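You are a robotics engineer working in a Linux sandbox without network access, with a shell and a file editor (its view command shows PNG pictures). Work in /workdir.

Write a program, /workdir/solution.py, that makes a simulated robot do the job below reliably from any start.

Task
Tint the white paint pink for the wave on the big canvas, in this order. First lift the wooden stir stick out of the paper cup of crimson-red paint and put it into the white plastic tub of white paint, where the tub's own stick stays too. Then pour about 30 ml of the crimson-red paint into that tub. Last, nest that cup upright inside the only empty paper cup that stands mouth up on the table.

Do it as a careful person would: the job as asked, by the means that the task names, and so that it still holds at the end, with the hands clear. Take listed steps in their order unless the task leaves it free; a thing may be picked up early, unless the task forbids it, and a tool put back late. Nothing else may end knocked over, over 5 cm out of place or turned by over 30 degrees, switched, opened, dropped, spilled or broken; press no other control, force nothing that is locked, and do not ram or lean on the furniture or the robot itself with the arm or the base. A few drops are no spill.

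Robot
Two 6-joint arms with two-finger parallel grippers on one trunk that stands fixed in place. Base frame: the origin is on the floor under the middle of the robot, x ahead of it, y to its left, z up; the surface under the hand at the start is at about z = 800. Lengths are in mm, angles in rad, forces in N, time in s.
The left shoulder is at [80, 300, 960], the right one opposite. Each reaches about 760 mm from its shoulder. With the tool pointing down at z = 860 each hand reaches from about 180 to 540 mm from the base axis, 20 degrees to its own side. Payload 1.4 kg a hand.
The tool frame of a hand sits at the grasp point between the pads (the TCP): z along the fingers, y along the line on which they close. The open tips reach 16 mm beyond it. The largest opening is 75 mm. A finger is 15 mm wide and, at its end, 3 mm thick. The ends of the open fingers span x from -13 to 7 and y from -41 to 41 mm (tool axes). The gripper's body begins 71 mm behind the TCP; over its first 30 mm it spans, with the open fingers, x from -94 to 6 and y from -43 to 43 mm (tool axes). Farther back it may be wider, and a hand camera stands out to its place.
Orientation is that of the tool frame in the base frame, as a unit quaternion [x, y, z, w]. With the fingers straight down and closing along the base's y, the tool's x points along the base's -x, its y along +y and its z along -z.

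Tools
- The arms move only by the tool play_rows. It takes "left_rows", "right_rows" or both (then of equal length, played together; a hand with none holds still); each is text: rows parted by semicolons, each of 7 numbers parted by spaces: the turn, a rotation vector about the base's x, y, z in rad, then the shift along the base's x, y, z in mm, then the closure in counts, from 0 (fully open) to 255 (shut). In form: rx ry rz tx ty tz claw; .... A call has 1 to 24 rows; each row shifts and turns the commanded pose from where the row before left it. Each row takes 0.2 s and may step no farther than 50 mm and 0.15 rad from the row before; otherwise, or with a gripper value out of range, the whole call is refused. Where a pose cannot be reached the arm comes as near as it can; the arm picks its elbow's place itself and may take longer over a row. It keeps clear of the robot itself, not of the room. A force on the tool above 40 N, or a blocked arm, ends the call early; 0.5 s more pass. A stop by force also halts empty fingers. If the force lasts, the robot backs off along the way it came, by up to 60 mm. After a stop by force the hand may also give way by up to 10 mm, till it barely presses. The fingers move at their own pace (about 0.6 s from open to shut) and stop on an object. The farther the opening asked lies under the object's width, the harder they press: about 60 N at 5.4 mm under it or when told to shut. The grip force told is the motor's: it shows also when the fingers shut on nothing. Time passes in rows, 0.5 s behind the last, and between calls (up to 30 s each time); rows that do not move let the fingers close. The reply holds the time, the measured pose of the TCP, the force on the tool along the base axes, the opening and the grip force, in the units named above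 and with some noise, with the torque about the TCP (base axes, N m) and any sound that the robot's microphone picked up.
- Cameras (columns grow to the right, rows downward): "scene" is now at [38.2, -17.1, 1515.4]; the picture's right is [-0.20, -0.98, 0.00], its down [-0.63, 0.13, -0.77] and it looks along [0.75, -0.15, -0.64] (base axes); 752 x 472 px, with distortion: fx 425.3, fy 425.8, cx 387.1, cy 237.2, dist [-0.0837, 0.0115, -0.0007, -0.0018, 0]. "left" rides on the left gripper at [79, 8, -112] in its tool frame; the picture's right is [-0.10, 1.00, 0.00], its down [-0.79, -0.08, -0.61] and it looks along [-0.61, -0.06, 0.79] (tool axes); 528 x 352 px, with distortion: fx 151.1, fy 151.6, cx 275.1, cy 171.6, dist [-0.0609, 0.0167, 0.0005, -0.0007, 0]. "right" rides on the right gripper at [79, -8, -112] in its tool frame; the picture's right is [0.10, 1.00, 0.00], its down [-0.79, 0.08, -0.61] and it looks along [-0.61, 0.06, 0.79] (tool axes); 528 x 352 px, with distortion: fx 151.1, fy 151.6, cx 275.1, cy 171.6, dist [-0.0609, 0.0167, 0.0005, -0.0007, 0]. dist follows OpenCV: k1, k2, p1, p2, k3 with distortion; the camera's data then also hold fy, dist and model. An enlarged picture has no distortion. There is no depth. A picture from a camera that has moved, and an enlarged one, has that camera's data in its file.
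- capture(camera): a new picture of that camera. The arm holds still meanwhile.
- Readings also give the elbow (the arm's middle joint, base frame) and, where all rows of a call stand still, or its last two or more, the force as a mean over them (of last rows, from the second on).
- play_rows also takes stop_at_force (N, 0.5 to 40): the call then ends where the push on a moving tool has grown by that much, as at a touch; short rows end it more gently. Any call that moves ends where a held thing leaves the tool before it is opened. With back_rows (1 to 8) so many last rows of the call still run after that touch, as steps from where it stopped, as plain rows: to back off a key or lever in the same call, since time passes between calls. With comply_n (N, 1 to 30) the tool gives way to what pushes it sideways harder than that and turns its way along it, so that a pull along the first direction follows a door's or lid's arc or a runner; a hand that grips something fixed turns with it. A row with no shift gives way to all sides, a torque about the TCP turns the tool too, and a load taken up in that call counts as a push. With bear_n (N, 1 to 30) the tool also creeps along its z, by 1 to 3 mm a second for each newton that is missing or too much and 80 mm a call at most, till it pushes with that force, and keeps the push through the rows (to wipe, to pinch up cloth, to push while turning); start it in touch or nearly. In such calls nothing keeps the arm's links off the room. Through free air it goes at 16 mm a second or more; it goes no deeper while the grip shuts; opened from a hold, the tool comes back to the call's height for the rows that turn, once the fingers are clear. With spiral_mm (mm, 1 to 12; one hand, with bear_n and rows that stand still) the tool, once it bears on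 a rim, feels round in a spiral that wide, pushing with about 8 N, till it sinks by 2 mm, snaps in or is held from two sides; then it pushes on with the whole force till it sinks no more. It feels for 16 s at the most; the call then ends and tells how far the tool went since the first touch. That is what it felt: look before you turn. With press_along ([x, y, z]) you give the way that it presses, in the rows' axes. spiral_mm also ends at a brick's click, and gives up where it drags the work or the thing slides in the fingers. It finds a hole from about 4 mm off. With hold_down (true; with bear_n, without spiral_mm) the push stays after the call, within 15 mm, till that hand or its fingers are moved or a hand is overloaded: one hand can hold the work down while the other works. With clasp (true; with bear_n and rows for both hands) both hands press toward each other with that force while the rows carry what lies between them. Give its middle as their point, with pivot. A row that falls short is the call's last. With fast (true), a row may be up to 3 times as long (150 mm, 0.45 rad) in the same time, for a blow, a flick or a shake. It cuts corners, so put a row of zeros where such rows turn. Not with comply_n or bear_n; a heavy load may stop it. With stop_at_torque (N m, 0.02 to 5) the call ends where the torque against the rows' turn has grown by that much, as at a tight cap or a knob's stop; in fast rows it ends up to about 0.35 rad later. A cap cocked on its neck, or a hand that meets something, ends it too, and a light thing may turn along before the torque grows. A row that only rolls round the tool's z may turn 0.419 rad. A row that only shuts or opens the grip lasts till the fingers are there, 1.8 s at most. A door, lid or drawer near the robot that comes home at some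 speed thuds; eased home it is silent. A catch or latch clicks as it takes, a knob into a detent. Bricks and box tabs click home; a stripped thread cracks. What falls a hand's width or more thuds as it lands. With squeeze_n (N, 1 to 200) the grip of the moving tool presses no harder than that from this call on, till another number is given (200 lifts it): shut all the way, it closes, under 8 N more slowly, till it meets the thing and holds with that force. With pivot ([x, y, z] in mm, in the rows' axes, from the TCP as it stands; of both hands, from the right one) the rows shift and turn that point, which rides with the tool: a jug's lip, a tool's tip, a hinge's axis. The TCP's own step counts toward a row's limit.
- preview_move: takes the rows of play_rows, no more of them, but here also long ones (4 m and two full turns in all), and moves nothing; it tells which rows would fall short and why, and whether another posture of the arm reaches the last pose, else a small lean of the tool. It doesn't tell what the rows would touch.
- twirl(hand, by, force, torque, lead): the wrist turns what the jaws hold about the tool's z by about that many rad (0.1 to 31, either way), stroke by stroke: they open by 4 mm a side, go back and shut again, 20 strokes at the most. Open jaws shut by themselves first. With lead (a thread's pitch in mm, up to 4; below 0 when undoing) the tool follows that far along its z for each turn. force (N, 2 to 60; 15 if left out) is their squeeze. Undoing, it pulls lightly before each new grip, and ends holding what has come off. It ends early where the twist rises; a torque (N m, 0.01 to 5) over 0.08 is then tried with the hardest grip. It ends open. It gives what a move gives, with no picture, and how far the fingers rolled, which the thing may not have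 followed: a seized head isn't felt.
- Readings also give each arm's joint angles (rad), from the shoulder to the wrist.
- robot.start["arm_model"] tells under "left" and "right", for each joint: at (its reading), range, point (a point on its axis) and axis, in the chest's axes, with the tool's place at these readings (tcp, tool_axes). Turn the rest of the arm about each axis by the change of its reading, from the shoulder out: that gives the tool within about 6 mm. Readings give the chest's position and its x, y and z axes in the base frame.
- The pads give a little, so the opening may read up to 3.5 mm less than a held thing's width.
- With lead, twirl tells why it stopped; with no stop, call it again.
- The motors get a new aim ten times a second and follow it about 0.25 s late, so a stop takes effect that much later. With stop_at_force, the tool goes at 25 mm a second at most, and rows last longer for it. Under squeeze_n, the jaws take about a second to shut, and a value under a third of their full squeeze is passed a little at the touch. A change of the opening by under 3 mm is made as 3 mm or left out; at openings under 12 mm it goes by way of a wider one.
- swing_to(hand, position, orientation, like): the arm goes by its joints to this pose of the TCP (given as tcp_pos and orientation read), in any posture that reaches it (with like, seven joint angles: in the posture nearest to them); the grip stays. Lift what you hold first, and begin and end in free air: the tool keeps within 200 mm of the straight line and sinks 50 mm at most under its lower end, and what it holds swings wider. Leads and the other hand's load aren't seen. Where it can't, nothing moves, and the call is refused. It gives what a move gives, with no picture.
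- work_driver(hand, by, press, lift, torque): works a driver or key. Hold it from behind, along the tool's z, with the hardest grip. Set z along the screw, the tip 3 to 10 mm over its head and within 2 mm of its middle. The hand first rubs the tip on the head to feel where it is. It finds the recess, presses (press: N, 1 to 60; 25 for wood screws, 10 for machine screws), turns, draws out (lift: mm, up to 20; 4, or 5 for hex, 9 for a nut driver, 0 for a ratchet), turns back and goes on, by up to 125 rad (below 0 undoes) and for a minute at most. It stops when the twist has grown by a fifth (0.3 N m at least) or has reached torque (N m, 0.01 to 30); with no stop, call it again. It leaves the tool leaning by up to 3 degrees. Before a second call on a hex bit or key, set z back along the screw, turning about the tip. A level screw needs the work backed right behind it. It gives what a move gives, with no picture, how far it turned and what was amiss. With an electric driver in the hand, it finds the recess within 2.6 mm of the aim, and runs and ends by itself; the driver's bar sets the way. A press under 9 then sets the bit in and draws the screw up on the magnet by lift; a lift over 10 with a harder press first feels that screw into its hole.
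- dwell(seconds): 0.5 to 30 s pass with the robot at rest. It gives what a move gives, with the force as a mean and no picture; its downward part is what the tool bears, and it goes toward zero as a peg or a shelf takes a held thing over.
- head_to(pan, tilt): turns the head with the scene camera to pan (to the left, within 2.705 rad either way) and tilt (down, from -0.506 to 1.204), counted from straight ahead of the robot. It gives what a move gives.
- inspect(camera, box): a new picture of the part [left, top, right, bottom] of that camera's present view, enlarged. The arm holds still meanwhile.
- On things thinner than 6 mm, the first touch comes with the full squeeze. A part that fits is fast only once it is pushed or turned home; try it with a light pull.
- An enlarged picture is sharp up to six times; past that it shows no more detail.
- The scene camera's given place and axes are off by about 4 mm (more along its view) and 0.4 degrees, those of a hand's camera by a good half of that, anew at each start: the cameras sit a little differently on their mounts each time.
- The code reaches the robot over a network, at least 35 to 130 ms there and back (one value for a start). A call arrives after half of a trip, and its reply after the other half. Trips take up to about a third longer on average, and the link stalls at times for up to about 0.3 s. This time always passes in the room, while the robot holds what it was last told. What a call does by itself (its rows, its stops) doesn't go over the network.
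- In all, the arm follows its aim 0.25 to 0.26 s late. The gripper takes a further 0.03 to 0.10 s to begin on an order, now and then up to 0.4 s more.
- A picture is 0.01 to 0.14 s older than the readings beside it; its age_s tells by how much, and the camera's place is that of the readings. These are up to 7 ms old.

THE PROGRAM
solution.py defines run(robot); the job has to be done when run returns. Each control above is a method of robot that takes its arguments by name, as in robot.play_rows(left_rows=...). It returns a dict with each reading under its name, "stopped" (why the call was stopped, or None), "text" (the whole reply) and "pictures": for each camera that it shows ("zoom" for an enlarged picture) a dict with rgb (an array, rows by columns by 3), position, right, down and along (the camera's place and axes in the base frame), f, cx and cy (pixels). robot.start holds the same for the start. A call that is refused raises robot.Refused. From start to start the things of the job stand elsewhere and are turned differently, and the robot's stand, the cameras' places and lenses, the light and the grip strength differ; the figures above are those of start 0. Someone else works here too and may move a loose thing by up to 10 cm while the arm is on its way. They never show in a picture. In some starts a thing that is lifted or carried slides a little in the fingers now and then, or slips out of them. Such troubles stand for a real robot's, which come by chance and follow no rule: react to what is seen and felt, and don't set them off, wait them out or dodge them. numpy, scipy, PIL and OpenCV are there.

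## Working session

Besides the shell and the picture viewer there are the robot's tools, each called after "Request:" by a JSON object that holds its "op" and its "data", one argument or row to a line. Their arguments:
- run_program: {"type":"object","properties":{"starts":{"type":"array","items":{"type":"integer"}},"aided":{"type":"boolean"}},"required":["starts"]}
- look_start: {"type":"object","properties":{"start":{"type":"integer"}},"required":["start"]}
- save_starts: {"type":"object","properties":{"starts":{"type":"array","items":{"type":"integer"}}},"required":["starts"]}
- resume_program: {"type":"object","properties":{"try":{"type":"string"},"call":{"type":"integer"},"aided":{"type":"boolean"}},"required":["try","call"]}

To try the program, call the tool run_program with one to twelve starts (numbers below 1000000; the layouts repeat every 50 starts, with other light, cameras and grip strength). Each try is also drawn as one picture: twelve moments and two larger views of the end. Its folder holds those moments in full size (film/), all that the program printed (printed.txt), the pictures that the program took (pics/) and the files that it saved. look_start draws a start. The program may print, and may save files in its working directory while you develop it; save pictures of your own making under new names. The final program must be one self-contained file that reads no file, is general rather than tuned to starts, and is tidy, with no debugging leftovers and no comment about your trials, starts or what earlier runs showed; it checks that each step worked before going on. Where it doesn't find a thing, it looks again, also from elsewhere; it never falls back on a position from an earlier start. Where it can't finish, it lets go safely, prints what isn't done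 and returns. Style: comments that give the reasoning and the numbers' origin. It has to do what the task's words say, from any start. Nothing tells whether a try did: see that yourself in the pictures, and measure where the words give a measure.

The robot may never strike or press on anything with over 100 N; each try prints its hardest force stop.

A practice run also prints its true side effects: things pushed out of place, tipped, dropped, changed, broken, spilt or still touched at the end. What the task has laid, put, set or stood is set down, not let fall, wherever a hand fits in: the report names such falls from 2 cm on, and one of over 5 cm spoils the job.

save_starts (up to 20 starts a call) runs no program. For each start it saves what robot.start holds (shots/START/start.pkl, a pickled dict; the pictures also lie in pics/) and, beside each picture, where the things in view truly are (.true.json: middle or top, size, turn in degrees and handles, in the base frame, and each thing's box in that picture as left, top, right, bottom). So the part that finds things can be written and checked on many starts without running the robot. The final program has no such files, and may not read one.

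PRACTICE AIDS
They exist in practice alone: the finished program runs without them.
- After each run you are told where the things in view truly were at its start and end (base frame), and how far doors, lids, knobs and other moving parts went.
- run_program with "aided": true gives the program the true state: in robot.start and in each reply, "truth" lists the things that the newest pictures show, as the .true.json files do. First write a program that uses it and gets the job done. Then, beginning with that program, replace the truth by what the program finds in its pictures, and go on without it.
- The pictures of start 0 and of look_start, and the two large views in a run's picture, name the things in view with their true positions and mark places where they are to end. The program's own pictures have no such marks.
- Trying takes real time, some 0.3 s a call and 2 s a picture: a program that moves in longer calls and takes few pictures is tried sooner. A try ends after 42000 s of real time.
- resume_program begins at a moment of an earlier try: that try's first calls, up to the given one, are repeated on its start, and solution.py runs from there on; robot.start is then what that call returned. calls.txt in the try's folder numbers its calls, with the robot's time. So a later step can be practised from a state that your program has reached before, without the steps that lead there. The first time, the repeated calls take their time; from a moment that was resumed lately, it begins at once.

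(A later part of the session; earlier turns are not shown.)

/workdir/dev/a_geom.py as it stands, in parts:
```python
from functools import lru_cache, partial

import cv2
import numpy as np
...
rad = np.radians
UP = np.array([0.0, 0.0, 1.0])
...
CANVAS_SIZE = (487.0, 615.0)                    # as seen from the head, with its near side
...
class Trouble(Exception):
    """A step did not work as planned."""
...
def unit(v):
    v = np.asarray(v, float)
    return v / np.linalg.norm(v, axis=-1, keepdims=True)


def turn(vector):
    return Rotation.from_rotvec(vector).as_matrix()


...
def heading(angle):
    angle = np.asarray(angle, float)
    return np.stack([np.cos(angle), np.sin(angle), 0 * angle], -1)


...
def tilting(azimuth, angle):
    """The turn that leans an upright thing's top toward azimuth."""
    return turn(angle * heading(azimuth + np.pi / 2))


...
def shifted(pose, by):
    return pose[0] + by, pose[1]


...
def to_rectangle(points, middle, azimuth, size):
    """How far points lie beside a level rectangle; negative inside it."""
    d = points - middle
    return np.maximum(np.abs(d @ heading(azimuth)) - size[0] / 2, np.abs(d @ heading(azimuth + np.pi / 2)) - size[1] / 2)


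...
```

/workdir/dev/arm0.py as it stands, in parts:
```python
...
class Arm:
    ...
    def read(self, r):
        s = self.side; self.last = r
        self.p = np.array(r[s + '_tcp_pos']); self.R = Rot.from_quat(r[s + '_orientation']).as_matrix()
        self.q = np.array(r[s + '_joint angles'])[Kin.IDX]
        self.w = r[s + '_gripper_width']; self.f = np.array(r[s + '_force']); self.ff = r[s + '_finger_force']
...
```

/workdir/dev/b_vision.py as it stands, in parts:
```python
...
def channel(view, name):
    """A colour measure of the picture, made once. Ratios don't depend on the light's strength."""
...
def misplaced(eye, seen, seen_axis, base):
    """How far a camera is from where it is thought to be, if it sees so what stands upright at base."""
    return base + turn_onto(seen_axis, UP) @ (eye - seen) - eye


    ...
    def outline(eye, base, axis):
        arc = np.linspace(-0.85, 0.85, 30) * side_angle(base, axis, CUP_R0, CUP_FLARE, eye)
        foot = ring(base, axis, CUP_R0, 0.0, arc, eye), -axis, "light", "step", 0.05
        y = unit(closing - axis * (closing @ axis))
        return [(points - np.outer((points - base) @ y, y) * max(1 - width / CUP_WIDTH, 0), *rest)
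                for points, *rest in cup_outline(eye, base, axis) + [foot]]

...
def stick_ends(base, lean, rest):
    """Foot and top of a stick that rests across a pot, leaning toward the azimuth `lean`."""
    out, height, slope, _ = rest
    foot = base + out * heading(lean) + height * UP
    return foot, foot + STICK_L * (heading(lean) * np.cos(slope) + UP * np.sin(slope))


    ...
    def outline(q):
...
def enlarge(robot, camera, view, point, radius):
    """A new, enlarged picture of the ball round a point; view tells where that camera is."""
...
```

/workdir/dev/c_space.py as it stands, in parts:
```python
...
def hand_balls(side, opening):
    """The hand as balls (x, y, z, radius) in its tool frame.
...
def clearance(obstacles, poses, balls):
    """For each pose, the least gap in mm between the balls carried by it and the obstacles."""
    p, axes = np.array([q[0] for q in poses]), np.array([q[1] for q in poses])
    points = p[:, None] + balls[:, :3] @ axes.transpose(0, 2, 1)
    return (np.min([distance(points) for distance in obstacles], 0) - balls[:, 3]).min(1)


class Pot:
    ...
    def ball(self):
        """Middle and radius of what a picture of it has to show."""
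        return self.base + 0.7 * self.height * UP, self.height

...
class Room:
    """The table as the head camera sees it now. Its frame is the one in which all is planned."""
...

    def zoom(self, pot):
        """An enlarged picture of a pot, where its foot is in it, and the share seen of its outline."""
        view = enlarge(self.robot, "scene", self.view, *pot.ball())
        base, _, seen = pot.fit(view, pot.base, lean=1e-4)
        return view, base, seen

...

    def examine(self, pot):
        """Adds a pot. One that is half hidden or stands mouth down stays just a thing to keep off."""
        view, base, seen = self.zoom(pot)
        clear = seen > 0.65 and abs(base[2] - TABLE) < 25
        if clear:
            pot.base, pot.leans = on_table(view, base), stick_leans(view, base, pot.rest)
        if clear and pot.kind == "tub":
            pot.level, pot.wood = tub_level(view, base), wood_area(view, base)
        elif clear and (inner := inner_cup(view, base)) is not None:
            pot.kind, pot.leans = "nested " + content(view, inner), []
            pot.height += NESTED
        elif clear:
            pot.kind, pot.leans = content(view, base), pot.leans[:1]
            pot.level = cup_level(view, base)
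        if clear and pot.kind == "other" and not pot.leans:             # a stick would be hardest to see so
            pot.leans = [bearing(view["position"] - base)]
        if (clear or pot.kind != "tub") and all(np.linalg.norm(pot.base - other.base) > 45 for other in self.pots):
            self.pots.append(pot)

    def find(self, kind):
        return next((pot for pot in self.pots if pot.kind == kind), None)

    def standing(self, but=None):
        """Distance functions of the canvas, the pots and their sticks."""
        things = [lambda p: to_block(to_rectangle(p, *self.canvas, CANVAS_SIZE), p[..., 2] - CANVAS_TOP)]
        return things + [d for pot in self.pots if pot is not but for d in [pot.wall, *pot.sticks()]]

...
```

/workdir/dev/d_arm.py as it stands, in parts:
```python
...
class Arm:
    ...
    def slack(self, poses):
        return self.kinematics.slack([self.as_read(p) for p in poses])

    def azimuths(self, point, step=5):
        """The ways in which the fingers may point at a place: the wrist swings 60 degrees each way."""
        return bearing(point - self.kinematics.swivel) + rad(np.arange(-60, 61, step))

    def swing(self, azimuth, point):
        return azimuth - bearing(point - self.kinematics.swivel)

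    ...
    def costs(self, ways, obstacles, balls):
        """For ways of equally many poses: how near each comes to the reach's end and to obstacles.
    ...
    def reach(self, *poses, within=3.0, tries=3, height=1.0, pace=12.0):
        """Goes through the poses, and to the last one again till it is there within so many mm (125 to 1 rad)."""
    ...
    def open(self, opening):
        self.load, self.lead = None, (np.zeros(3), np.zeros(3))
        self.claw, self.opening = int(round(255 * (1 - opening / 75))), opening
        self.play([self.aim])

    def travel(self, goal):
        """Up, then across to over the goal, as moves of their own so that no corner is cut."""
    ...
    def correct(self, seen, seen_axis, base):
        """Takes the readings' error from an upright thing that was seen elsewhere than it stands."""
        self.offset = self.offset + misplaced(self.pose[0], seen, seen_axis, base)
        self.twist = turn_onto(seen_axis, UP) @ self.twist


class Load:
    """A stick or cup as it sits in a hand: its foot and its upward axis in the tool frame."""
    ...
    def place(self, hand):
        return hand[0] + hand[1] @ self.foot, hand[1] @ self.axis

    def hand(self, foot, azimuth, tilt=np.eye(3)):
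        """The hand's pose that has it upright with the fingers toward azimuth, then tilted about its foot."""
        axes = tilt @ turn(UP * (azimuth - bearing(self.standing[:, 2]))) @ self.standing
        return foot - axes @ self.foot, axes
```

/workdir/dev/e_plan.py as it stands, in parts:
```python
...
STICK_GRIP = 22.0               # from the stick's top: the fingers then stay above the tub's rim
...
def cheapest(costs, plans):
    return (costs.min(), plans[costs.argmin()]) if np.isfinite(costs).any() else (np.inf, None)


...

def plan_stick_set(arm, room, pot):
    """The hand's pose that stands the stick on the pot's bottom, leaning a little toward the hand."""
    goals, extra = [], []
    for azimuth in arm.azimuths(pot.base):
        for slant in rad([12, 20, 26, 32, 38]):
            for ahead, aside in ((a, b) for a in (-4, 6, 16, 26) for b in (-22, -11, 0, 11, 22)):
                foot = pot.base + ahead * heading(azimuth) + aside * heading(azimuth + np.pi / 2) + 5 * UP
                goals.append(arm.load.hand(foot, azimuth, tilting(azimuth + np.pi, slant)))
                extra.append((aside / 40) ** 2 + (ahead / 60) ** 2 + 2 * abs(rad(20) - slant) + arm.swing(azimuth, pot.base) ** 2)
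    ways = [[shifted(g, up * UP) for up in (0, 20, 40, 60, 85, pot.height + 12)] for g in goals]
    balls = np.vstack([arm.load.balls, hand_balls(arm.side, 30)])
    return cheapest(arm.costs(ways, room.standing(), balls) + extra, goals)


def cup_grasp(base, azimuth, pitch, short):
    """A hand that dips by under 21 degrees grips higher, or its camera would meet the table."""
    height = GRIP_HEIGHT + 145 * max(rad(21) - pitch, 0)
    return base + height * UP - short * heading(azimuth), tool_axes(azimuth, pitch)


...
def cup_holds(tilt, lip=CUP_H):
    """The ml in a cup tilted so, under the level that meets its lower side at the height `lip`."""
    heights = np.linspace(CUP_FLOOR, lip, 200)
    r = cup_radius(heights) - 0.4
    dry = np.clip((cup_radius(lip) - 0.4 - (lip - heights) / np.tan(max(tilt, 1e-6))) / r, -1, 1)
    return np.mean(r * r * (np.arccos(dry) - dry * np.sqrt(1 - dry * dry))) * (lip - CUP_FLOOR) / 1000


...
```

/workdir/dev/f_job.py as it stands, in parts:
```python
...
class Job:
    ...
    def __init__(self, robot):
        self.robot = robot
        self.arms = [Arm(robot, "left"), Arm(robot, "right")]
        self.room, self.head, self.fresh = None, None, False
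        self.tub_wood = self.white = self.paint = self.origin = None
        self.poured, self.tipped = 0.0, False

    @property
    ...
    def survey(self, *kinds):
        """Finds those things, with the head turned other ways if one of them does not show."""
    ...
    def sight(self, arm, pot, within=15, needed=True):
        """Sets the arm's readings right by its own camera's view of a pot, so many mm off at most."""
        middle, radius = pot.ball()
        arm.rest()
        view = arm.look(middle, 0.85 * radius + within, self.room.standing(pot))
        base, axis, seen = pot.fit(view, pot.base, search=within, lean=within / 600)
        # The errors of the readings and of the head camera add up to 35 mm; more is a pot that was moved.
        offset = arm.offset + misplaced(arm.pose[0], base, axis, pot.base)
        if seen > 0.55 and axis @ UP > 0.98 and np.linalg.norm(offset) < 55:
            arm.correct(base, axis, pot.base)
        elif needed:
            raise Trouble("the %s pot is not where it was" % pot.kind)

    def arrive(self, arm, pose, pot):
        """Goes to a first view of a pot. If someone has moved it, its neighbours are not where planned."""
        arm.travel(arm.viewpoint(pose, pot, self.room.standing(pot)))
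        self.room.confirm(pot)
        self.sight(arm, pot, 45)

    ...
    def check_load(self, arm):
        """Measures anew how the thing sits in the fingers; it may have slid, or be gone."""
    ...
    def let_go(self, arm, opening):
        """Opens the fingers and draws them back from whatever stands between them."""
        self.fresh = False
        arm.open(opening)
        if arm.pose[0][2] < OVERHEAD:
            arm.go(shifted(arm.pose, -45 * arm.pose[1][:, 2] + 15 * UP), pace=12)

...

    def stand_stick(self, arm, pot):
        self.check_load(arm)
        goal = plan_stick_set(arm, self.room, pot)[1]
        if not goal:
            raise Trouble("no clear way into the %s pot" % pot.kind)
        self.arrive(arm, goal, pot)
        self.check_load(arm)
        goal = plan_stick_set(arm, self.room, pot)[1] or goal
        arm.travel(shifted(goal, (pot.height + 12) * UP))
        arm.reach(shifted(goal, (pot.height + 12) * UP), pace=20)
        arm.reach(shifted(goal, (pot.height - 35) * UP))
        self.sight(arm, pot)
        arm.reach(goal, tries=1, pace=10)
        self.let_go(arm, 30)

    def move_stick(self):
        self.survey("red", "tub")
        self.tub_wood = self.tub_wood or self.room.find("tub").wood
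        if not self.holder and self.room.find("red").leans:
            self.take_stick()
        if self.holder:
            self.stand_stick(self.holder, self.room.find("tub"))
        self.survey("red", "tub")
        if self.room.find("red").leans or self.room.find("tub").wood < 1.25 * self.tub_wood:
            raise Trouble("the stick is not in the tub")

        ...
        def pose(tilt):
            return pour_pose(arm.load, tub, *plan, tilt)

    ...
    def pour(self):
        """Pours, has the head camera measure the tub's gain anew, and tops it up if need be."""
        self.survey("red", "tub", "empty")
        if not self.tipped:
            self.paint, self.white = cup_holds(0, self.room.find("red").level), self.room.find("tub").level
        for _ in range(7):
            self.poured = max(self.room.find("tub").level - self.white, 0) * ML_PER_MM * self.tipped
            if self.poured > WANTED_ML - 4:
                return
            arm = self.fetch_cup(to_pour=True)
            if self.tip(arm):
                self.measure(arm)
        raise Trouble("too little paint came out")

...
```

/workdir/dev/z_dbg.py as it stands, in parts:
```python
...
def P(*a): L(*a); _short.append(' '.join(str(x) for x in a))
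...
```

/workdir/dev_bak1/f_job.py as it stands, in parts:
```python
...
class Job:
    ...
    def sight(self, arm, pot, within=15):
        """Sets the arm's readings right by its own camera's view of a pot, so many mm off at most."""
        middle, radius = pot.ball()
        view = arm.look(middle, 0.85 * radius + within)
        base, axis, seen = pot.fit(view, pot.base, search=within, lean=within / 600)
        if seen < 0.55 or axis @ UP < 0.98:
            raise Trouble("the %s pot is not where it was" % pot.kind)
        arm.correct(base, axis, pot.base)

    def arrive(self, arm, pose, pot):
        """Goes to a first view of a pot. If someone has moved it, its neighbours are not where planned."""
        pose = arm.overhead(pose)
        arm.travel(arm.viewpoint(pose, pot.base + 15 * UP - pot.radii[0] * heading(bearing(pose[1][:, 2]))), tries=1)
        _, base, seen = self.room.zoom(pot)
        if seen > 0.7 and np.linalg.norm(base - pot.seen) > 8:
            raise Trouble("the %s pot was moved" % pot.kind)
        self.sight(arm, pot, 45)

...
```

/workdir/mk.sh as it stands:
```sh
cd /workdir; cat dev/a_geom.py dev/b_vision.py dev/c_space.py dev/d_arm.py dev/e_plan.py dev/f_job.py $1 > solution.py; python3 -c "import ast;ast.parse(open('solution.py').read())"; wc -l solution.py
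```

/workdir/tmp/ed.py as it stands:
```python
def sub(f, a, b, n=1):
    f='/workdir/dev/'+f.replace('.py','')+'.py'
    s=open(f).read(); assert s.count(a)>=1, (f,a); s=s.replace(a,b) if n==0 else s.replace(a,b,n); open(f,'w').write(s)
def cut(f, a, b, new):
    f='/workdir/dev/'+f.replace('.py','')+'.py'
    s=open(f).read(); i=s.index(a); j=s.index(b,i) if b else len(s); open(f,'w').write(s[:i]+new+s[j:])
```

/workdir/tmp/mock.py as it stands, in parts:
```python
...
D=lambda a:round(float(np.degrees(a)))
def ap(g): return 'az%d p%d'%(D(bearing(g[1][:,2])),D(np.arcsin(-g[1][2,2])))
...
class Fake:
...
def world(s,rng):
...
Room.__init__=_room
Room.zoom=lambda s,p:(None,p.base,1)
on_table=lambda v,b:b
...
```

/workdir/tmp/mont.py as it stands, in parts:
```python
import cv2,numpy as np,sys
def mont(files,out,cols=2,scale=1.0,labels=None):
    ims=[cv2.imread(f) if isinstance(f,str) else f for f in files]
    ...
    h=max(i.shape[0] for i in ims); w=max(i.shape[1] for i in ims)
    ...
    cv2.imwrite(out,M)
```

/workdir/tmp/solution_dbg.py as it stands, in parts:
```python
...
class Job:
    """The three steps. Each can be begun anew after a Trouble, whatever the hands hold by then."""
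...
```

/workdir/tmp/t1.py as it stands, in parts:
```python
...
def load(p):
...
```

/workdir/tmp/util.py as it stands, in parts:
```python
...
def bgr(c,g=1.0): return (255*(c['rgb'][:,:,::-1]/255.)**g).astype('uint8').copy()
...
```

```bash
cd /workdir/tmp; cat > e55.py <<'EOF'
from ed import *
cut('c_space','    def zoom(self, pot):','    def examine(','''    def zoom(self, pot, search=25.0):
        """An enlarged picture of a pot, where its foot is in it, and the share seen of its outline."""
        middle, radius = pot.ball()
        view = enlarge(self.robot, "scene", self.view, middle, radius + search - 25)
        base, _, seen = pot.fit(view, pot.base, search=search, lean=1e-4)
        return view, base, seen

    def confirm(self, pot):
        """Raises a Trouble if the pot shows elsewhere now.

        A hand may hide it, so not to see it is none; a hand's camera misses one that went farther.
        """
        view, base, seen = self.zoom(pot, 55.0)
        if seen > 0.7 and np.linalg.norm(on_table(view, base) - pot.base) > 8:
            raise Trouble("the %s pot was moved" % pot.kind)

''')
EOF
python3 e55.py; cd ..; sed -i 's/Room.zoom=lambda s,p:/Room.zoom=lambda s,p,x=0:/' tmp/mock.py; cat > dev/z_fake.py <<'EOF'

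# a pot is believed elsewhere once, as if it had been moved after the survey
_rng = np.random.default_rng(int(1000 * 0))
_done = set()
def _fake(name, kind):
    f = getattr(Job, name)
    def g(s, *a, **k):
        if (name, kind) not in _done:
            _done.add((name, kind))
            pot = s.room.find(kind); r = np.random.default_rng(int(abs(s.robot.start['left_tcp_pos'][0]) * 10) + len(_done))
            for _ in range(200):
                d = r.choice([20, 45, 60, 90]) * heading(r.uniform(0, 7)); b = pot.base + d; rr = pot.radii[1]
                if to_rectangle(b, *s.room.canvas, CANVAS_SIZE) > rr and all(np.linalg.norm(b - p.base) > rr + p.radii[1] + 15 for p in s.room.pots if p is not pot) and b[0] < 780: break
            pot.base = b; P('FAKE', name, kind, d[:2])
        return f(s, *a, **k)
    setattr(Job, name, g)
_fake('take_stick', 'red'); _fake('stand_stick', 'tub'); _fake('take_cup', 'red'); _fake('tip', 'tub'); _fake('lower_into', 'empty')
EOF
cat dev/z_dbg.py dev/z_fake.py > dev/z_tmp.py; sh mk.sh dev/z_tmp.py; export OMP_NUM_THREADS=1 OPENBLAS_NUM_THREADS=1; MOVE=1 timeout 280 python3 tmp/mock.py 0 1 2 3 4 5 6 7 8 9 10 11 12 13 14 15 > tmp/a.txt 2>&1 & MOVE=1 timeout 280 python3 tmp/mock.py 16 17 18 19 20 21 22 23 24 25 26 27 28 29 30 31 > tmp/b.txt 2>&1; wait; cat tmp/a.txt tmp/b.txt | cut -c1-330
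```

```text
1694 solution.py
0 move red [-36.  63.]; stick l az-32 p25; SETBACK: NO CLEAR WAY INTO THE TUB POT; SETBACK: NO CLEAR WAY INTO THE RED POT; NOT DONE: THE STICK IS NOT IN THE TUB; THE PAINT IS NOT POURED; THE CUP IS NOT NESTED 8s
1 move red [-56.  79.]; stick l az-32 p25; set az-64 p40; cup l az-51 p28; pour az-44 as80 m18; nest az-13 p28 h33 sl0 17s
2 move empty [-22. -40.]; stick l az-32 p20; set az-62 p35; cup r az-15 p24; pour az14 as80 m18; nest az39 p21 h30 sl3 15s
3 move red [-65. -14.]; stick l az-32 p25; set az-65 p40; cup l az-85 p19; pour az-50 as80 m18; nest az2 p18 h29 sl1 14s
4 move tub [-20. -40.]; stick l az-32 p25; set az-56 p40; cup l az-9 p24; pour az-51 as-80 m18; nest az-7 p24 h34 sl0 14s
5 move empty [53. 21.]; stick l az-32 p25; set az-56 p40; cup l az-9 p28; pour az-41 as-80 m18; nest az-14 p28 h34 sl0 16s
6 move tub [  1. -78.]; stick l az-32 p25; set az-61 p40; cup l az-11 p24; pour az-51 as80 m18; nest az15 p24 h31 sl0 13s
7 move empty [92.  3.]; stick l az-32 p25; set az-57 p40; cup l az-11 p19; pour az-47 as-80 m18; nest az-3 p11 h31 sl8 13s
8 move red [-63.   5.]; stick l az-32 p25; set az-67 p48; cup l az-78 p28; pour az-52 as80 m18; nest az4 p28 h31 sl0 13s
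9 move red [ 92. -24.]; SETBACK: NO ARM HAS A CLEAR WAY; NOT DONE: THE STICK IS NOT IN THE TUB; THE PAINT IS NOT POURED; THE CUP IS NOT NESTED 0s
10 move tub [-44. -21.]; stick l az-32 p25; set az-64 p40; cup l az-10 p19; pour az-49 as-80 m18; nest az-5 p11 h31 sl8 14s
11 move empty [21. 36.]; stick l az-32 p25; set az-63 p40; cup l az-15 p19; pour az-43 as-80 m18; nest az5 p19 h29 sl0 12s
12 move red [-39.  32.]; stick l az-32 p25; set az-61 p40; cup l az-52 p28; pour az-51 as80 m18; nest az-16 p28 h34 sl0 14s
13 move red [-42.  90.]; stick l az-32 p25; set az-64 p40; cup l az-44 p33; pour az-44 as80 m18; nest az-18 p31 h32 sl2 12s
14 move red [-82. -11.]; stick l az-41 p21; set az-62 p35; cup l az-85 p28; pour az-47 as80 m18; nest az-28 p28 h31 sl0 18s
15 move empty [ 15. -46.]; stick l az-32 p25; set az-52 p40; cup r az-12 p28; down [671. -66.]; cup l az-43 p19; pour az-47 as-80 m18; nest az-22 p7 h39 sl12 36s
16 move tub [-22. -57.]; stick l az-32 p25; set az-62 p40; cup l az-11 p24; pour az-52 as80 m18; nest az12 p24 h33 sl0 16s
17 move empty [-62.   9.]; stick l az-32 p25; set az-60 p40; cup l az-7 p28; pour az-50 as80 m18; nest az2 p28 h29 sl0 16s
18 move tub [-15. -72.]; stick l az-32 p25; set az-57 p40; cup l az-8 p28; pour az-57 as80 m18; nest az-19 p28 h32 sl0 14s
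19 move empty [ 57. -61.]; stick l az-32 p25; set az-64 p40; cup l az-12 p19; pour az-44 as80 m18; nest az-18 p19 h29 sl0 13s
20 move tub [-69.  20.]; stick l az-32 p20; set az-58 p35; GAP -2 in take_cup:204; cup r az-5 p19; GAP -2 in take_cup:209; down [706.  -9.]; cup l az-50 p19; pour az-43 as-80 m18; nest az-5 p19 h31 sl0 32s
21 move empty [-13. -43.]; stick l az-32 p25; set az-63 p40; cup l az-15 p19; pour az-43 as-80 m18; nest az-31 p19 h29 sl0 13s
22 move tub [-79.  -6.]; stick l az-32 p25; set az-66 p48; cup l az-8 p24; pour az-51 as80 m18; nest az-13 p24 h31 sl0 13s
23 move red [14. 90.]; stick l az-32 p25; set az-61 p40; cup l az-30 p28; pour az-51 as-80 m18; nest az-8 p28 h32 sl0 15s
24 move tub [-49. -51.]; stick l az-32 p25; set az-65 p40; cup l az-12 p19; pour az-50 as80 m18; nest az-7 p19 h29 sl0 14s
25 move red [-75.  59.]; stick l az-32 p25; set az-66 p48; cup l az-61 p33; pour az-51 as80 m18; nest az-40 p33 h34 sl0 14s
26 move empty [-37. -34.]; stick l az-32 p25; GAP -1 in take_stick:163; set az-58 p40; cup r az-12 p33; pour az21 as80 m18; nest az11 p33 h35 sl0 14s
27 move tub [-24.  46.]; stick l az-32 p25; set az-41 p48; cup l az-19 p28; pour az-41 as-80 m18; nest az19 p28 h35 sl0 17s
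28 move tub [-81. -54.]; stick l az-32 p25; set az-64 p48; cup l az-11 p24; pour az-54 as80 m18; nest az-14 p24 h32 sl0 15s
29 move red [-38.  15.]; stick l az-32 p25; SETBACK: NO CLEAR WAY INTO THE TUB POT; SETBACK: NO CLEAR WAY INTO THE RED POT; NOT DONE: THE STICK IS NOT IN THE TUB; THE PAINT IS NOT POURED; THE CUP IS NOT NESTED 6s
30 move empty [-60.  70.]; stick l az-32 p25; set az-43 p48; cup l az-7 p28; pour az-43 as-80 m18; nest az9 p28 h34 sl0 16s
31 move empty [40. 15.]; stick l az-32 p25; set az-44 p48; cup l az-8 p28; pour az-44 as-80 m18; nest az-16 p28 h36 sl0 16s
```

Request:
{"op": "run_program", "data": {
  "starts": [62,64,55,70]
}}

```text
start 62: the program ran to its end; ended at 248 s after 190 calls; force stops 0; side effects: none; picture: runs/050_start62/film.png
truly, at the start (base frame, mm): magenta stir stick middle [575.0, -62.0, 867.0], turned 148.0 degrees; white paint tub middle [410.0, -135.0, 854.0], turned 90.0 degrees; magenta paint cup middle [593.0, -73.0, 839.0], turned 90.0 degrees; empty paper cup middle [723.0, 106.0, 839.0], turned -162.0 degrees; white stir stick middle [407.0, -126.0, 861.0], turned 109.0 degrees; upturned paper cup middle [554.0, -178.0, 839.0], turned -50.0 degrees; airbrush middle [422.0, 42.0, 808.0], turned 179.0 degrees; airbrush trigger middle [412.0, 15.0, 811.0], slid to -0.0 (shut 0.0, open 3.0); large wet canvas middle [750.0, -450.0, 893.0], turned 90.0 degrees; blue stir stick middle [658.0, -18.0, 867.0], turned -173.0 degrees; blue paint cup middle [679.0, -16.0, 839.0], turned 90.0 degrees
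truly, at the end (base frame, mm): magenta stir stick middle [409.0, -122.0, 869.0], turned 143.0 degrees; white paint tub middle [410.0, -135.0, 854.0], turned 90.0 degrees; magenta paint cup middle [724.0, 107.0, 869.0], turned 90.0 degrees; empty paper cup middle [724.0, 107.0, 839.0], turned -161.0 degrees; white stir stick middle [404.0, -127.0, 862.0], turned 108.0 degrees; upturned paper cup middle [554.0, -178.0, 839.0], turned -50.0 degrees; upturned paper cup middle [554.0, -722.0, 839.0], turned -50.0 degrees
truly, parts that move: airbrush trigger slides from 0 (shut) to 3 (open) mm: -0 at the start, -0 to -0 on the way, -0 at the end; relief valve pull knob slides from 0 (shut) to 5 (open) mm: -0 at the start, -0 to -0 on the way, -0 at the end
Setback: the tub pot was moved
Setback: the red pot was moved
Done: about 29 ml poured.
FAKE take_stick red [-34.9 -28.4]
shut l 14.6 [514.9 -74.6 905.7] az-30 p25
FAKE stand_stick tub [17.6  9.5]
TROUBLE 40 the tub pot was moved
release stick [ 435.2 -143.   805.7] tilt 11.9
FAKE take_cup red [-17.5  -9.7]
TROUBLE 77 the red pot was moved
shut l 60.5 [591.7 -74.  863.8] az-11 p27
FAKE tip tub [17.4 -9.9]
meter: paint 93 poured 0 tilt 59.1 (nom 62.5) true None -1 0 1 2 6 9 13 15 18 19 20 21 24 25 27 27 29 30
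poured 28.9
FAKE lower_into empty [-19.1   5.8]
release cup [706.6 110.6 832.3] tilt 0.2

start 64: the program ran to its end; ended at 197 s after 143 calls; force stops 0; side effects: magenta cup is still touched; picture: runs/050_start64/film.png
truly, at the start (base frame, mm): magenta stir stick middle [625.0, -62.0, 867.0], turned 148.0 degrees; white paint tub middle [460.0, -135.0, 854.0], turned 90.0 degrees; magenta paint cup middle [643.0, -73.0, 839.0], turned 90.0 degrees; empty paper cup middle [720.0, 80.0, 839.0], turned 161.0 degrees; white stir stick middle [457.0, -126.0, 861.0], turned 109.0 degrees; upturned paper cup middle [604.0, -178.0, 839.0], turned -50.0 degrees; airbrush middle [472.0, 42.0, 808.0], turned 179.0 degrees; airbrush trigger middle [462.0, 15.0, 811.0], slid to -0.0 (shut 0.0, open 3.0); blue stir stick middle [708.0, -18.0, 867.0], turned -173.0 degrees; large wet canvas middle [800.0, -450.0, 893.0], turned 90.0 degrees; blue paint cup middle [729.0, -16.0, 839.0], turned 90.0 degrees
truly, at the end (base frame, mm): magenta stir stick middle [439.0, -127.0, 864.0], turned 102.0 degrees; white paint tub middle [460.0, -135.0, 854.0], turned 90.0 degrees; magenta paint cup middle [315.0, 427.0, 1018.0], turned 113.0 degrees; empty paper cup middle [720.0, 80.0, 839.0], turned 161.0 degrees; white stir stick middle [458.0, -126.0, 861.0], turned 108.0 degrees; upturned paper cup middle [604.0, -178.0, 839.0], turned -50.0 degrees
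truly, parts that move: airbrush trigger slides from 0 (shut) to 3 (open) mm: -0 at the start, -0 to -0 on the way, -0 at the end
Setback: the red pot was moved
Setback: the tub pot was moved
Setback: the red pot was moved
Setback: the tub pot is not where it was
FAKE take_stick red [ 16.7 -11. ]
TROUBLE 17 the red pot was moved
shut l 14.5 [604.4 -44.  906. ] az-30 p25
FAKE stand_stick tub [-22.6  38.9]
TROUBLE 52 the tub pot was moved
release stick [ 443.9 -145.1  806.9] tilt 12.1
FAKE take_cup red [-20.   40.3]
TROUBLE 91 the red pot was moved
shut l 59.0 [646.  -70.4 864.5] az-14 p24
FAKE tip tub [-89.7  -7.5]
TROUBLE 131 the tub pot is not where it was
fter(r, s, *a, **k); return r
  File "solution.py", line 1546, in pour
    self.paint, self.white = cup_holds(0, self.room.find("red").level), self.room.find("tub").level
                                          ^^^^^^^^^^^^^^^^^^^^^^^^^^^
AttributeError: 'NoneType' object has no attribute 'level'

start 55: the program ran to its end; ended at 191 s after 142 calls; force stops 0; side effects: magenta cup is still touched; picture: runs/050_start55/film.png
truly, at the start (base frame, mm): magenta stir stick middle [675.0, -12.0, 867.0], turned 148.0 degrees; white paint tub middle [510.0, -85.0, 854.0], turned 90.0 degrees; magenta paint cup middle [693.0, -23.0, 839.0], turned 90.0 degrees; empty paper cup middle [683.0, 118.0, 839.0], turned -157.0 degrees; white stir stick middle [507.0, -76.0, 861.0], turned 109.0 degrees; airbrush middle [522.0, 92.0, 808.0], turned 179.0 degrees; airbrush trigger middle [512.0, 65.0, 811.0], slid to -0.0 (shut 0.0, open 3.0); upturned paper cup middle [654.0, -128.0, 839.0], turned -50.0 degrees
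truly, at the end (base frame, mm): magenta stir stick middle [488.0, -77.0, 864.0], turned 101.0 degrees; white paint tub middle [510.0, -85.0, 854.0], turned 90.0 degrees; magenta paint cup middle [315.0, 446.0, 1015.0], turned 112.0 degrees; empty paper cup middle [683.0, 118.0, 839.0], turned -157.0 degrees; white stir stick middle [508.0, -76.0, 861.0], turned 108.0 degrees
truly, parts that move: airbrush trigger slides from 0 (shut) to 3 (open) mm: -0 at the start, -0 to -0 on the way, -0 at the end
Setback: the red pot was moved
Setback: the tub pot was moved
Setback: the red pot was moved
Setback: the tub pot was moved
FAKE take_stick red [-59.2   9.9]
TROUBLE 17 the red pot was moved
shut l 14.5 [655.3  -2.2 908.9] az-32 p25
FAKE stand_stick tub [-59.7  -5.7]
TROUBLE 54 the tub pot was moved
release stick [ 492.6 -104.1  808.2] tilt 12.2
FAKE take_cup red [-23.8  38.2]
TROUBLE 92 the red pot was moved
shut l 58.2 [696.  -32.  864.6] az-12 p24
FAKE tip tub [-30.2  33.3]
TROUBLE 131 the tub pot was moved
fter(r, s, *a, **k); return r
  File "solution.py", line 1546, in pour
    self.paint, self.white = cup_holds(0, self.room.find("red").level), self.room.find("tub").level
                                          ^^^^^^^^^^^^^^^^^^^^^^^^^^^
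AttributeError: 'NoneType' object has no attribute 'level'

start 70: the program ran to its end; ended at 261 s after 179 calls; force stops 0; side effects: magenta cup is still touched; picture: runs/050_start70/film.png
truly, at the start (base frame, mm): magenta stir stick middle [725.0, -62.0, 867.0], turned 148.0 degrees; white paint tub middle [560.0, -135.0, 854.0], turned 90.0 degrees; magenta paint cup middle [743.0, -73.0, 839.0], turned 90.0 degrees; empty paper cup middle [770.0, 107.0, 839.0], turned -68.0 degrees; white stir stick middle [557.0, -126.0, 861.0], turned 109.0 degrees; airbrush middle [572.0, 42.0, 808.0], turned 179.0 degrees; upturned paper cup middle [704.0, -178.0, 839.0], turned -50.0 degrees; airbrush trigger middle [562.0, 15.0, 811.0], slid to -0.0 (shut 0.0, open 3.0)
truly, at the end (base frame, mm): magenta stir stick middle [543.0, -130.0, 864.0], turned 109.0 degrees; white paint tub middle [560.0, -135.0, 854.0], turned 90.0 degrees; magenta paint cup middle [316.0, 413.0, 1020.0], turned 167.0 degrees; empty paper cup middle [770.0, 107.0, 839.0], turned -68.0 degrees; white stir stick middle [558.0, -126.0, 861.0], turned 109.0 degrees
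truly, parts that move: airbrush trigger slides from 0 (shut) to 3 (open) mm: -0 at the start, -0 to -0 on the way, -0 at the end
Setback: the red pot was moved
Setback: the tub pot was moved
Setback: no arm has a clear way
Setback: the tub pot was moved
FAKE take_stick red [-34.1  49.4]
TROUBLE 16 the red pot was moved
shut l 14.4 [712.7 -42.7 915.6] az-32 p19
FAKE stand_stick tub [ 15.7 -12.4]
TROUBLE 54 the tub pot was moved
release stick [ 555.4 -149.9  808.6] tilt 20.3
FAKE take_cup red [-11.7 -16.2]
TROUBLE 89 no arm has a clear way
shut r 59.3 [748.  -69.7 866.6] az-12 p19
release cup [717.  -13.  800.5] tilt 0.5
shut l 59.3 [715.3 -11.3 863. ] az-50 p24
FAKE tip tub [ 4.7 59.8]
TROUBLE 168 the tub pot was moved
fter(r, s, *a, **k); return r
  File "solution.py", line 1546, in pour
    self.paint, self.white = cup_holds(0, self.room.find("red").level), self.room.find("tub").level
                                          ^^^^^^^^^^^^^^^^^^^^^^^^^^^
AttributeError: 'NoneType' object has no attribute 'level'
```

```bash
cd /workdir; export OMP_NUM_THREADS=1 OPENBLAS_NUM_THREADS=1; grep -n "self.paint, self.white" dev/f_job.py; python3 - <<'EOF'
import glob,re,numpy as np
first=[];allo=[]
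for f in sorted(glob.glob('runs/0[34]*/log.txt')):
    if int(f[5:8])<37: continue
    prev=None
    for l in open(f):
        m=re.search(r'sight .* off \[(.*?)\]',l)
        if m: allo.append((np.linalg.norm(np.array(m.group(1).split(),float)),np.linalg.norm(np.array(m.group(1).split(),float)[:2]),f))
a=np.array([x[:2] for x in allo]); print(len(a),np.percentile(a,[50,90,99,100],axis=0).T.round(1)); print(sorted(allo)[-4:])
EOF
for s in 0 29; do python3 -c "
import json,glob
print([(t['name'],t['centre']) for t in json.load(open(glob.glob('shots/$s/pics/*scene.true.json')[0]))['things'] if 'tub' in t['name'] or 'magenta paint' in t['name']])"; done; python3 tmp/mock.py 0 29; V=1 MOVE=1 python3 tmp/mock.py 29 | head -8
```

```text
325:            self.paint, self.white = cup_holds(0, self.room.find("red").level), self.room.find("tub").level
1008 [[14.  23.5 33.6 40.2]
 [ 9.6 15.1 21.3 22.6]]
[(np.float64(35.028131551654305), np.float64(15.92262541165872), 'runs/045_start53/log.txt'), (np.float64(35.835875878789395), np.float64(14.20563268566381), 'runs/048_start53/log.txt'), (np.float64(35.906127610757466), np.float64(12.116517651536682), 'runs/048_start53/log.txt'), (np.float64(40.19278542226204), np.float64(19.581879378650047), 'runs/045_start53/log.txt')]
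[('white paint tub', [510.0, -185.0, 854.0]), ('magenta paint cup', [693.0, -123.0, 839.0])]
[('white paint tub', [510.0, -185.0, 854.0]), ('magenta paint cup', [693.0, -123.0, 839.0])]
0 stick l az-32 p20; set az-62 p35; cup r az-12 p28; down [678. -63.]; cup l az-42 p19; pour az-47 as80 m18; nest az-21 p17 h29 sl2 26s
29 stick l az-32 p20; set az-62 p35; cup r az-11 p28; down [675. -63.]; cup l az-46 p24; pour az-47 as-80 m18; nest az-16 p23 h35 sl1 26s
     move red [-38.  15.]
     stick l az-32 p25
Setback: no clear way into the tub pot
Setback: no clear way into the tub pot
Setback: no clear way into the tub pot
Setback: no clear way into the tub pot
Setback: no clear way into the tub pot
Setback: no clear way into the red pot
```

```bash
cd /workdir; export OMP_NUM_THREADS=1 OPENBLAS_NUM_THREADS=1; cat > tmp/ss.py <<'EOF'
from mock import *
import mock
world(29,np.random.default_rng([29,0])); job=Job(Fake(pickle.load(open('shots/29/start.pkl','rb')))); room=Room(None); job.room=room
cup=room.find('red'); tub=room.find('tub'); print(cup.base,tub.base)
foot, top = stick_ends(cup.base, cup.leans[0], cup.rest); along, edge = unit(top - foot), heading(cup.leans[0] + np.pi / 2)
for arm in job.arms[:1]:
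  for angle in (20,25,30,35,40,45):
    for closing in (edge,-edge):
        fingers = turn(-rad(angle) * closing) @ -along
        g=(top - STICK_GRIP * along, np.column_stack([np.cross(closing, fingers), closing, fingers]))
        if -g[1][2,2]>0.8: continue
        arm.load=Load('stick',g,foot,along)
        t=time.time(); c,goal=plan_stick_set(arm,room,tub); t=time.time()-t
        s='grasp %s cost %.1f t %.2f'%(ap(g),c,t)
        if goal:
            ways=[shifted(goal, up * UP) for up in (0, 20, 40, 60, 85, 120)]; f,a=arm.load.place(goal)
            s+=' %s foot %s slant %d slack %s gap %s'%(ap(goal),f-tub.base,D(np.arccos(a[2])),arm.slack(ways),clearance(room.standing(),ways,np.vstack([arm.load.balls, hand_balls(arm.side, 30)])))
        print(s)
EOF
python3 tmp/ss.py; grep -h -B3 "release stick" runs/045_start52/log.txt runs/048_start52/log.txt runs/037_start79/log.txt| cut -c1-170;  grep -h "load stick" runs/04*/log.txt | cut -c1-70 | awk 'NR%2==0' | head -30
```

```text
[ 695. -123.  800.] [ 512. -185.  800.]
grasp az-32 p35 cost inf t 0.60
grasp az-32 p30 cost inf t 0.67
grasp az-32 p25 cost inf t 0.74
grasp az-32 p20 cost 2.3 t 1.03 az-52 p35 foot [-14. -18.   5.] slant 20 slack [62. 55. 48. 40. 29. 12.] gap [ 4.  7.  8. 16. 23. 30.]
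grasp az-32 p15 cost 1.6 t 1.16 az-67 p30 foot [-14. -23.   5.] slant 20 slack [65. 59. 52. 45. 34. 18.] gap [ 8.  9. 11. 16. 19. 27.]
grasp az-32 p10 cost 1.5 t 1.26 az-57 p25 foot [27. -1.  5.] slant 20 slack [77. 72. 66. 59. 49. 34.] gap [ 7. 10. 13. 16. 19. 27.]
 47 reach l [ 471.3 -169.8  994.7] az-57 p34 miss [ 1.   1.9 -1.7] tw [0.5 0.2 0.4] lead [-0.2 -0.3  3.1] slack 23
 49   sight [ 7.2  4.4 -0.1] ax [-0.2  0.7] off [-11.8   4.3  -0.3] twist [-1.1  1.2  0. ] tcp-base [-40.    6.1 195.7]
 50 reach l [ 471.3 -169.8  921.7] az-57 p34 miss [-1.   0.5  3.8] tw [-0.2 -0.1 -0.1] lead [ 0.7 -0.7  0.1] slack 54
 50 release stick [ 498.4 -212.   805.5] tilt 22.7
--
 47    weak fit_round 0.71
 47   sight [3.1 5.2 0.6] ax [-0.1  0.2] off [-9.5  4.5 -0.8] twist [-1.8  0.9  0. ] tcp-base [-12.2  35.9 194.8]
 48 reach l [ 497.3 -138.9  925.1] az-47 p33 miss [-0.7 -0.4  1.9] tw [ 0.2 -0.5 -0.2] lead [-0.2 -0.4  2.6] slack 61
 48 release stick [ 533.3 -178.2  807.1] tilt 20.2
--
 46   sight [-3.8 -7.1  2.5] ax [-0.6  0.7] off [ 0.6  3.8 -7.3] twist [ 3.5 -3.4  0.1] tcp-base [-36.4  24.  196.3]
 47    TRUTH magenta stir stick [483.0, -179.0, 880.0] 124.0 70 [809.0, 951.0]
 47 reach l [ 467.8 -163.8  925.9] az-52 p36 miss [0.8 0.3 2.1] tw [-0. -0.  0.] lead [ 0.   0.3 -0.2] slack 62
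 47 release stick [ 496.9 -200.5  807.1] tilt 20.0
 41   load stick [ 70.9  -0.5 109.3] [  0.2 -56.6] w 14.6
 43   load stick [ 61.5   0.6 113.2] [ -0. -60.] w 14.5
 43   load stick [ 61.6  -0.5 117.1] [ -0.3 -57.6] w 14.5
 42   load stick [ 62.5  -0.1 113.7] [ -0.4 -54.8] w 14.6
 42   load stick [ 78.4  -0.7 124.8] [  0.1 -56. ] w 14.7
 43   load stick [ 52.5  -1.1 121. ] [  0.1 -61.2] w 14.7
 43   load stick [ 61.5   0.  115.3] [  0.1 -58.5] w 14.5
 43   load stick [ 59.2   0.7 114.5] [ -0.1 -57.3] w 14.6
 43   load stick [ 55.5   0.2 118.6] [ -0.  -59.9] w 14.6
 44   load stick [ 77.7  -2.  107.2] [  0.5 -52.6] w 14.4
 42   load stick [ 83.7  -0.8 106.7] [ -0.1 -50.5] w 14.6
 41   load stick [ 71.6  -1.6 110. ] [  0.6 -53.1] w 14.6
 43   load stick [ 58.4   0.7 116. ] [ -0.3 -58.1] w 14.5
 43   load stick [ 59.8   1.  114.4] [ -0.3 -58.2] w 14.6
 43   load stick [ 55.5  -0.9 119.5] [  0.3 -61.4] w 14.6
 41   load stick [ 69.6  -0.3 112.4] [ -0.2 -53.7] w 14.7
 41   load stick [ 67.6  -1.4 113.7] [ -0.  -54.4] w 14.6
 42   load stick [ 73.5   0.2 109.5] [ -0.2 -54.5] w 14.7
 43   load stick [ 62.2  -0.6 122.7] [ -0.3 -57. ] w 14.5
 43   load stick [ 75.5  -0.9 108.6] [  0.1 -52.6] w 14.6
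 43   load stick [ 61.4  -0.6 119.2] [ -0.  -55.5] w 14.7
 43   load stick [ 67.    0.7 110.6] [ -0.2 -54. ] w 14.3
 44   load stick [ 60.3   0.2 121.9] [  0. -55.] w 14.6
 41   load stick [ 67.6  -0.1 112.1] [ -0.2 -54.1] w 14.7
```

```bash
cd /workdir/tmp; export OMP_NUM_THREADS=1 OPENBLAS_NUM_THREADS=1; cat > e56.py <<'EOF'
from ed import *
cut('e_plan','def plan_stick_set(','def cup_grasp(','''def plan_stick_set(arm, room, pot):
    """Six poses that take the stick from over a pot down to its bottom, leaning a little toward the hand.

    Up there the reach is shortest, so the stick may enter with more slant, for a flatter hand.
    """
    ways, extra, parts = [], [], np.linspace(1, 0, 6)
    for azimuth, slant, more in product(arm.azimuths(pot.base), rad([12, 20, 26, 32, 38]), rad([0, 12, 24])):
        way = [arm.load.hand((5 + part * (pot.height + 12)) * UP, azimuth, tilting(azimuth + np.pi, slant + part * more))
               for part in parts]
        for ahead, aside in product((-4, 6, 16, 26), (-22, -11, 0, 11, 22)):
            foot = pot.base + ahead * heading(azimuth) + aside * heading(azimuth + np.pi / 2)
            ways.append([shifted(pose, foot) for pose in way])
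            extra.append((aside / 40) ** 2 + (ahead / 60) ** 2 + 2 * abs(rad(20) - slant) + 2 * more
                         + arm.swing(azimuth, pot.base) ** 2)
    balls = np.vstack([arm.load.balls, hand_balls(arm.side, 30)])
    return cheapest(arm.costs(ways, room.standing(), balls) + extra, ways)


''')
sub('a_geom','from functools import lru_cache, partial\n','from functools import lru_cache, partial\nfrom itertools import product\n')
cut('f_job','    def stand_stick(','    def move_stick(','''    def stand_stick(self, arm, pot):
        self.check_load(arm)
        way = plan_stick_set(arm, self.room, pot)[1]
        if not way:
            raise Trouble("no clear way into the %s pot" % pot.kind)
        self.arrive(arm, way[0], pot)
        self.check_load(arm)
        way = plan_stick_set(arm, self.room, pot)[1] or way
        arm.travel(way[0])
        arm.reach(way[0], pace=20)
        arm.reach(*way[1:3])
        self.sight(arm, pot)
        arm.reach(*way[3:], tries=1, pace=10)
        self.let_go(arm, 30)

''')
sub('f_job','''        if not self.tipped:
            self.paint, self.white = cup_holds(0, self.room.find("red").level), self.room.find("tub").level
''','''        if not self.tipped and not self.holder:
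            self.paint, self.white = cup_holds(0, self.room.find("red").level), self.room.find("tub").level
''')
cut('f_job','''        # The errors of the readings and of the head''','    def arrive(','''        if seen < 0.55 or axis @ UP < 0.98:
            if needed:
                raise Trouble("the %s pot is not where it was" % pot.kind)
            return
        # Readings and head camera are up to 25 mm apart across the table. More is a pot that was
        # moved, unless it is still so after a new survey.
        if np.linalg.norm((arm.offset + misplaced(arm.pose[0], base, axis, pot.base))[:2]) > self.leeway:
            self.leeway += 8
            raise Trouble("the %s pot was moved" % pot.kind)
        arm.correct(base, axis, pot.base)

''')
sub('f_job','''        self.poured, self.tipped = 0.0, False
''','''        self.poured, self.tipped, self.leeway = 0.0, False, 27.0
''')
EOF
python3 e56.py; cd ..; sed -i 's/c,goal=plan_stick_set(arm,room,tub); t=time.time()-t/c,ways=plan_stick_set(arm,room,tub); t=time.time()-t; goal=ways and ways[-1]/; s/ways=\[shifted(goal, up \* UP) for up in (0, 20, 40, 60, 85, 120)\]; f,a/s+=" from "+ap(ways[0]); f,a/; s/for angle in (20,25,30,35,40,45)/for angle in (15,20,25,30,35,40,45)/' tmp/ss.py; python3 tmp/ss.py
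```

```text
[ 695. -123.  800.] [ 512. -185.  800.]
grasp az-32 p40 cost inf t 2.00
grasp az-32 p35 cost inf t 2.03
grasp az-32 p30 cost 2.3 t 2.43 from az-62 p33 az-62 p45 foot [-12. -24.   5.] slant 20 slack [35. 32. 28. 24. 18. 12.] gap [27. 20. 17. 14.  7.  6.]
grasp az-32 p25 cost 2.0 t 2.98 from az-57 p28 az-57 p40 foot [27. -1.  5.] slant 20 slack [48. 45. 41. 36. 30. 23.] gap [27. 20. 17. 14. 10.  7.]
grasp az-32 p20 cost 1.9 t 3.61 from az-62 p23 az-62 p35 foot [27. -4.  5.] slant 20 slack [60. 56. 53. 48. 42. 36.] gap [27. 20. 17. 14. 11.  8.]
grasp az-32 p15 cost 1.6 t 4.48 from az-67 p30 az-67 p30 foot [-14. -23.   5.] slant 20 slack [18. 29. 40. 49. 58. 65.] gap [27. 20. 17. 14.  8.  8.]
grasp az-32 p10 cost 1.5 t 4.39 from az-57 p25 az-57 p25 foot [27. -1.  5.] slant 20 slack [34. 44. 54. 63. 71. 77.] gap [27. 20. 17. 14. 11.  7.]
```

```bash
cd /workdir; sed -i 's/rad(\[0, 12, 24\])):/rad([0, 14])):/' dev/e_plan.py; python3 - <<'EOF'
import glob,re,numpy as np
out=[]
for f in sorted(glob.glob('runs/0[2345]*/log.txt')):
    W=[];rel=False;a=None
    for l in open(f):
        if 'release stick' in l: rel=True
        if ' survey [' in l:
            try: s=eval(l[l.index('['):])
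            except: continue
            t=[p for p in s if p[0]=='tub']
            if not t or len(t[0])<5: continue
            if not rel and a is None: a=t[0][4]
            if rel and a: out.append((round(t[0][4]/a,2),a,t[0][4],t[0][2],f[5:-8])); break
out.sort(); print(len(out)); print(*out[:10],sep='\n'); print(np.percentile([o[0] for o in out],[10,50,90]))
EOF
```

```text
98
(0.99, 197, 196, [112.0], '027_start15')
(1.0, 198, 198, [110.0], '027_start2')
(1.28, 189, 242, [110.0], '048_start52')
(1.28, 249, 318, [114.0], '048_start88')
(1.34, 199, 266, [108.0], '045_start53')
(1.39, 251, 350, [108.0], '039_start187')
(1.43, 219, 314, [146.0, 112.0], '037_start70')
(1.45, 229, 331, [106.0], '039_start56')
(1.45, 249, 360, [108.0], '037_start87')
(1.46, 235, 343, [108.0], '045_start68')
[1.467 1.975 2.479]
```

```bash
cd /workdir; cat > tmp/wd.py <<'EOF'
from util import *
for f in ('a_geom','b_vision'): exec(open('dev/%s.py'%f).read())
ims=[]
for r in ('048_start52','048_start88','049_start63'):
    f=sorted(glob.glob(f'runs/{r}/pics/*scene.png'))[2]; v=load(f); w=channel(v,'wood')
    ims+=[bgr(v),cv2.cvtColor(((w>0.17)*155+(w>0.25)*100).astype('uint8'),cv2.COLOR_GRAY2BGR)]
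mont(ims,'tmp/m.png',2,1)
EOF
python3 tmp/wd.py
```

```text
(no output)
```

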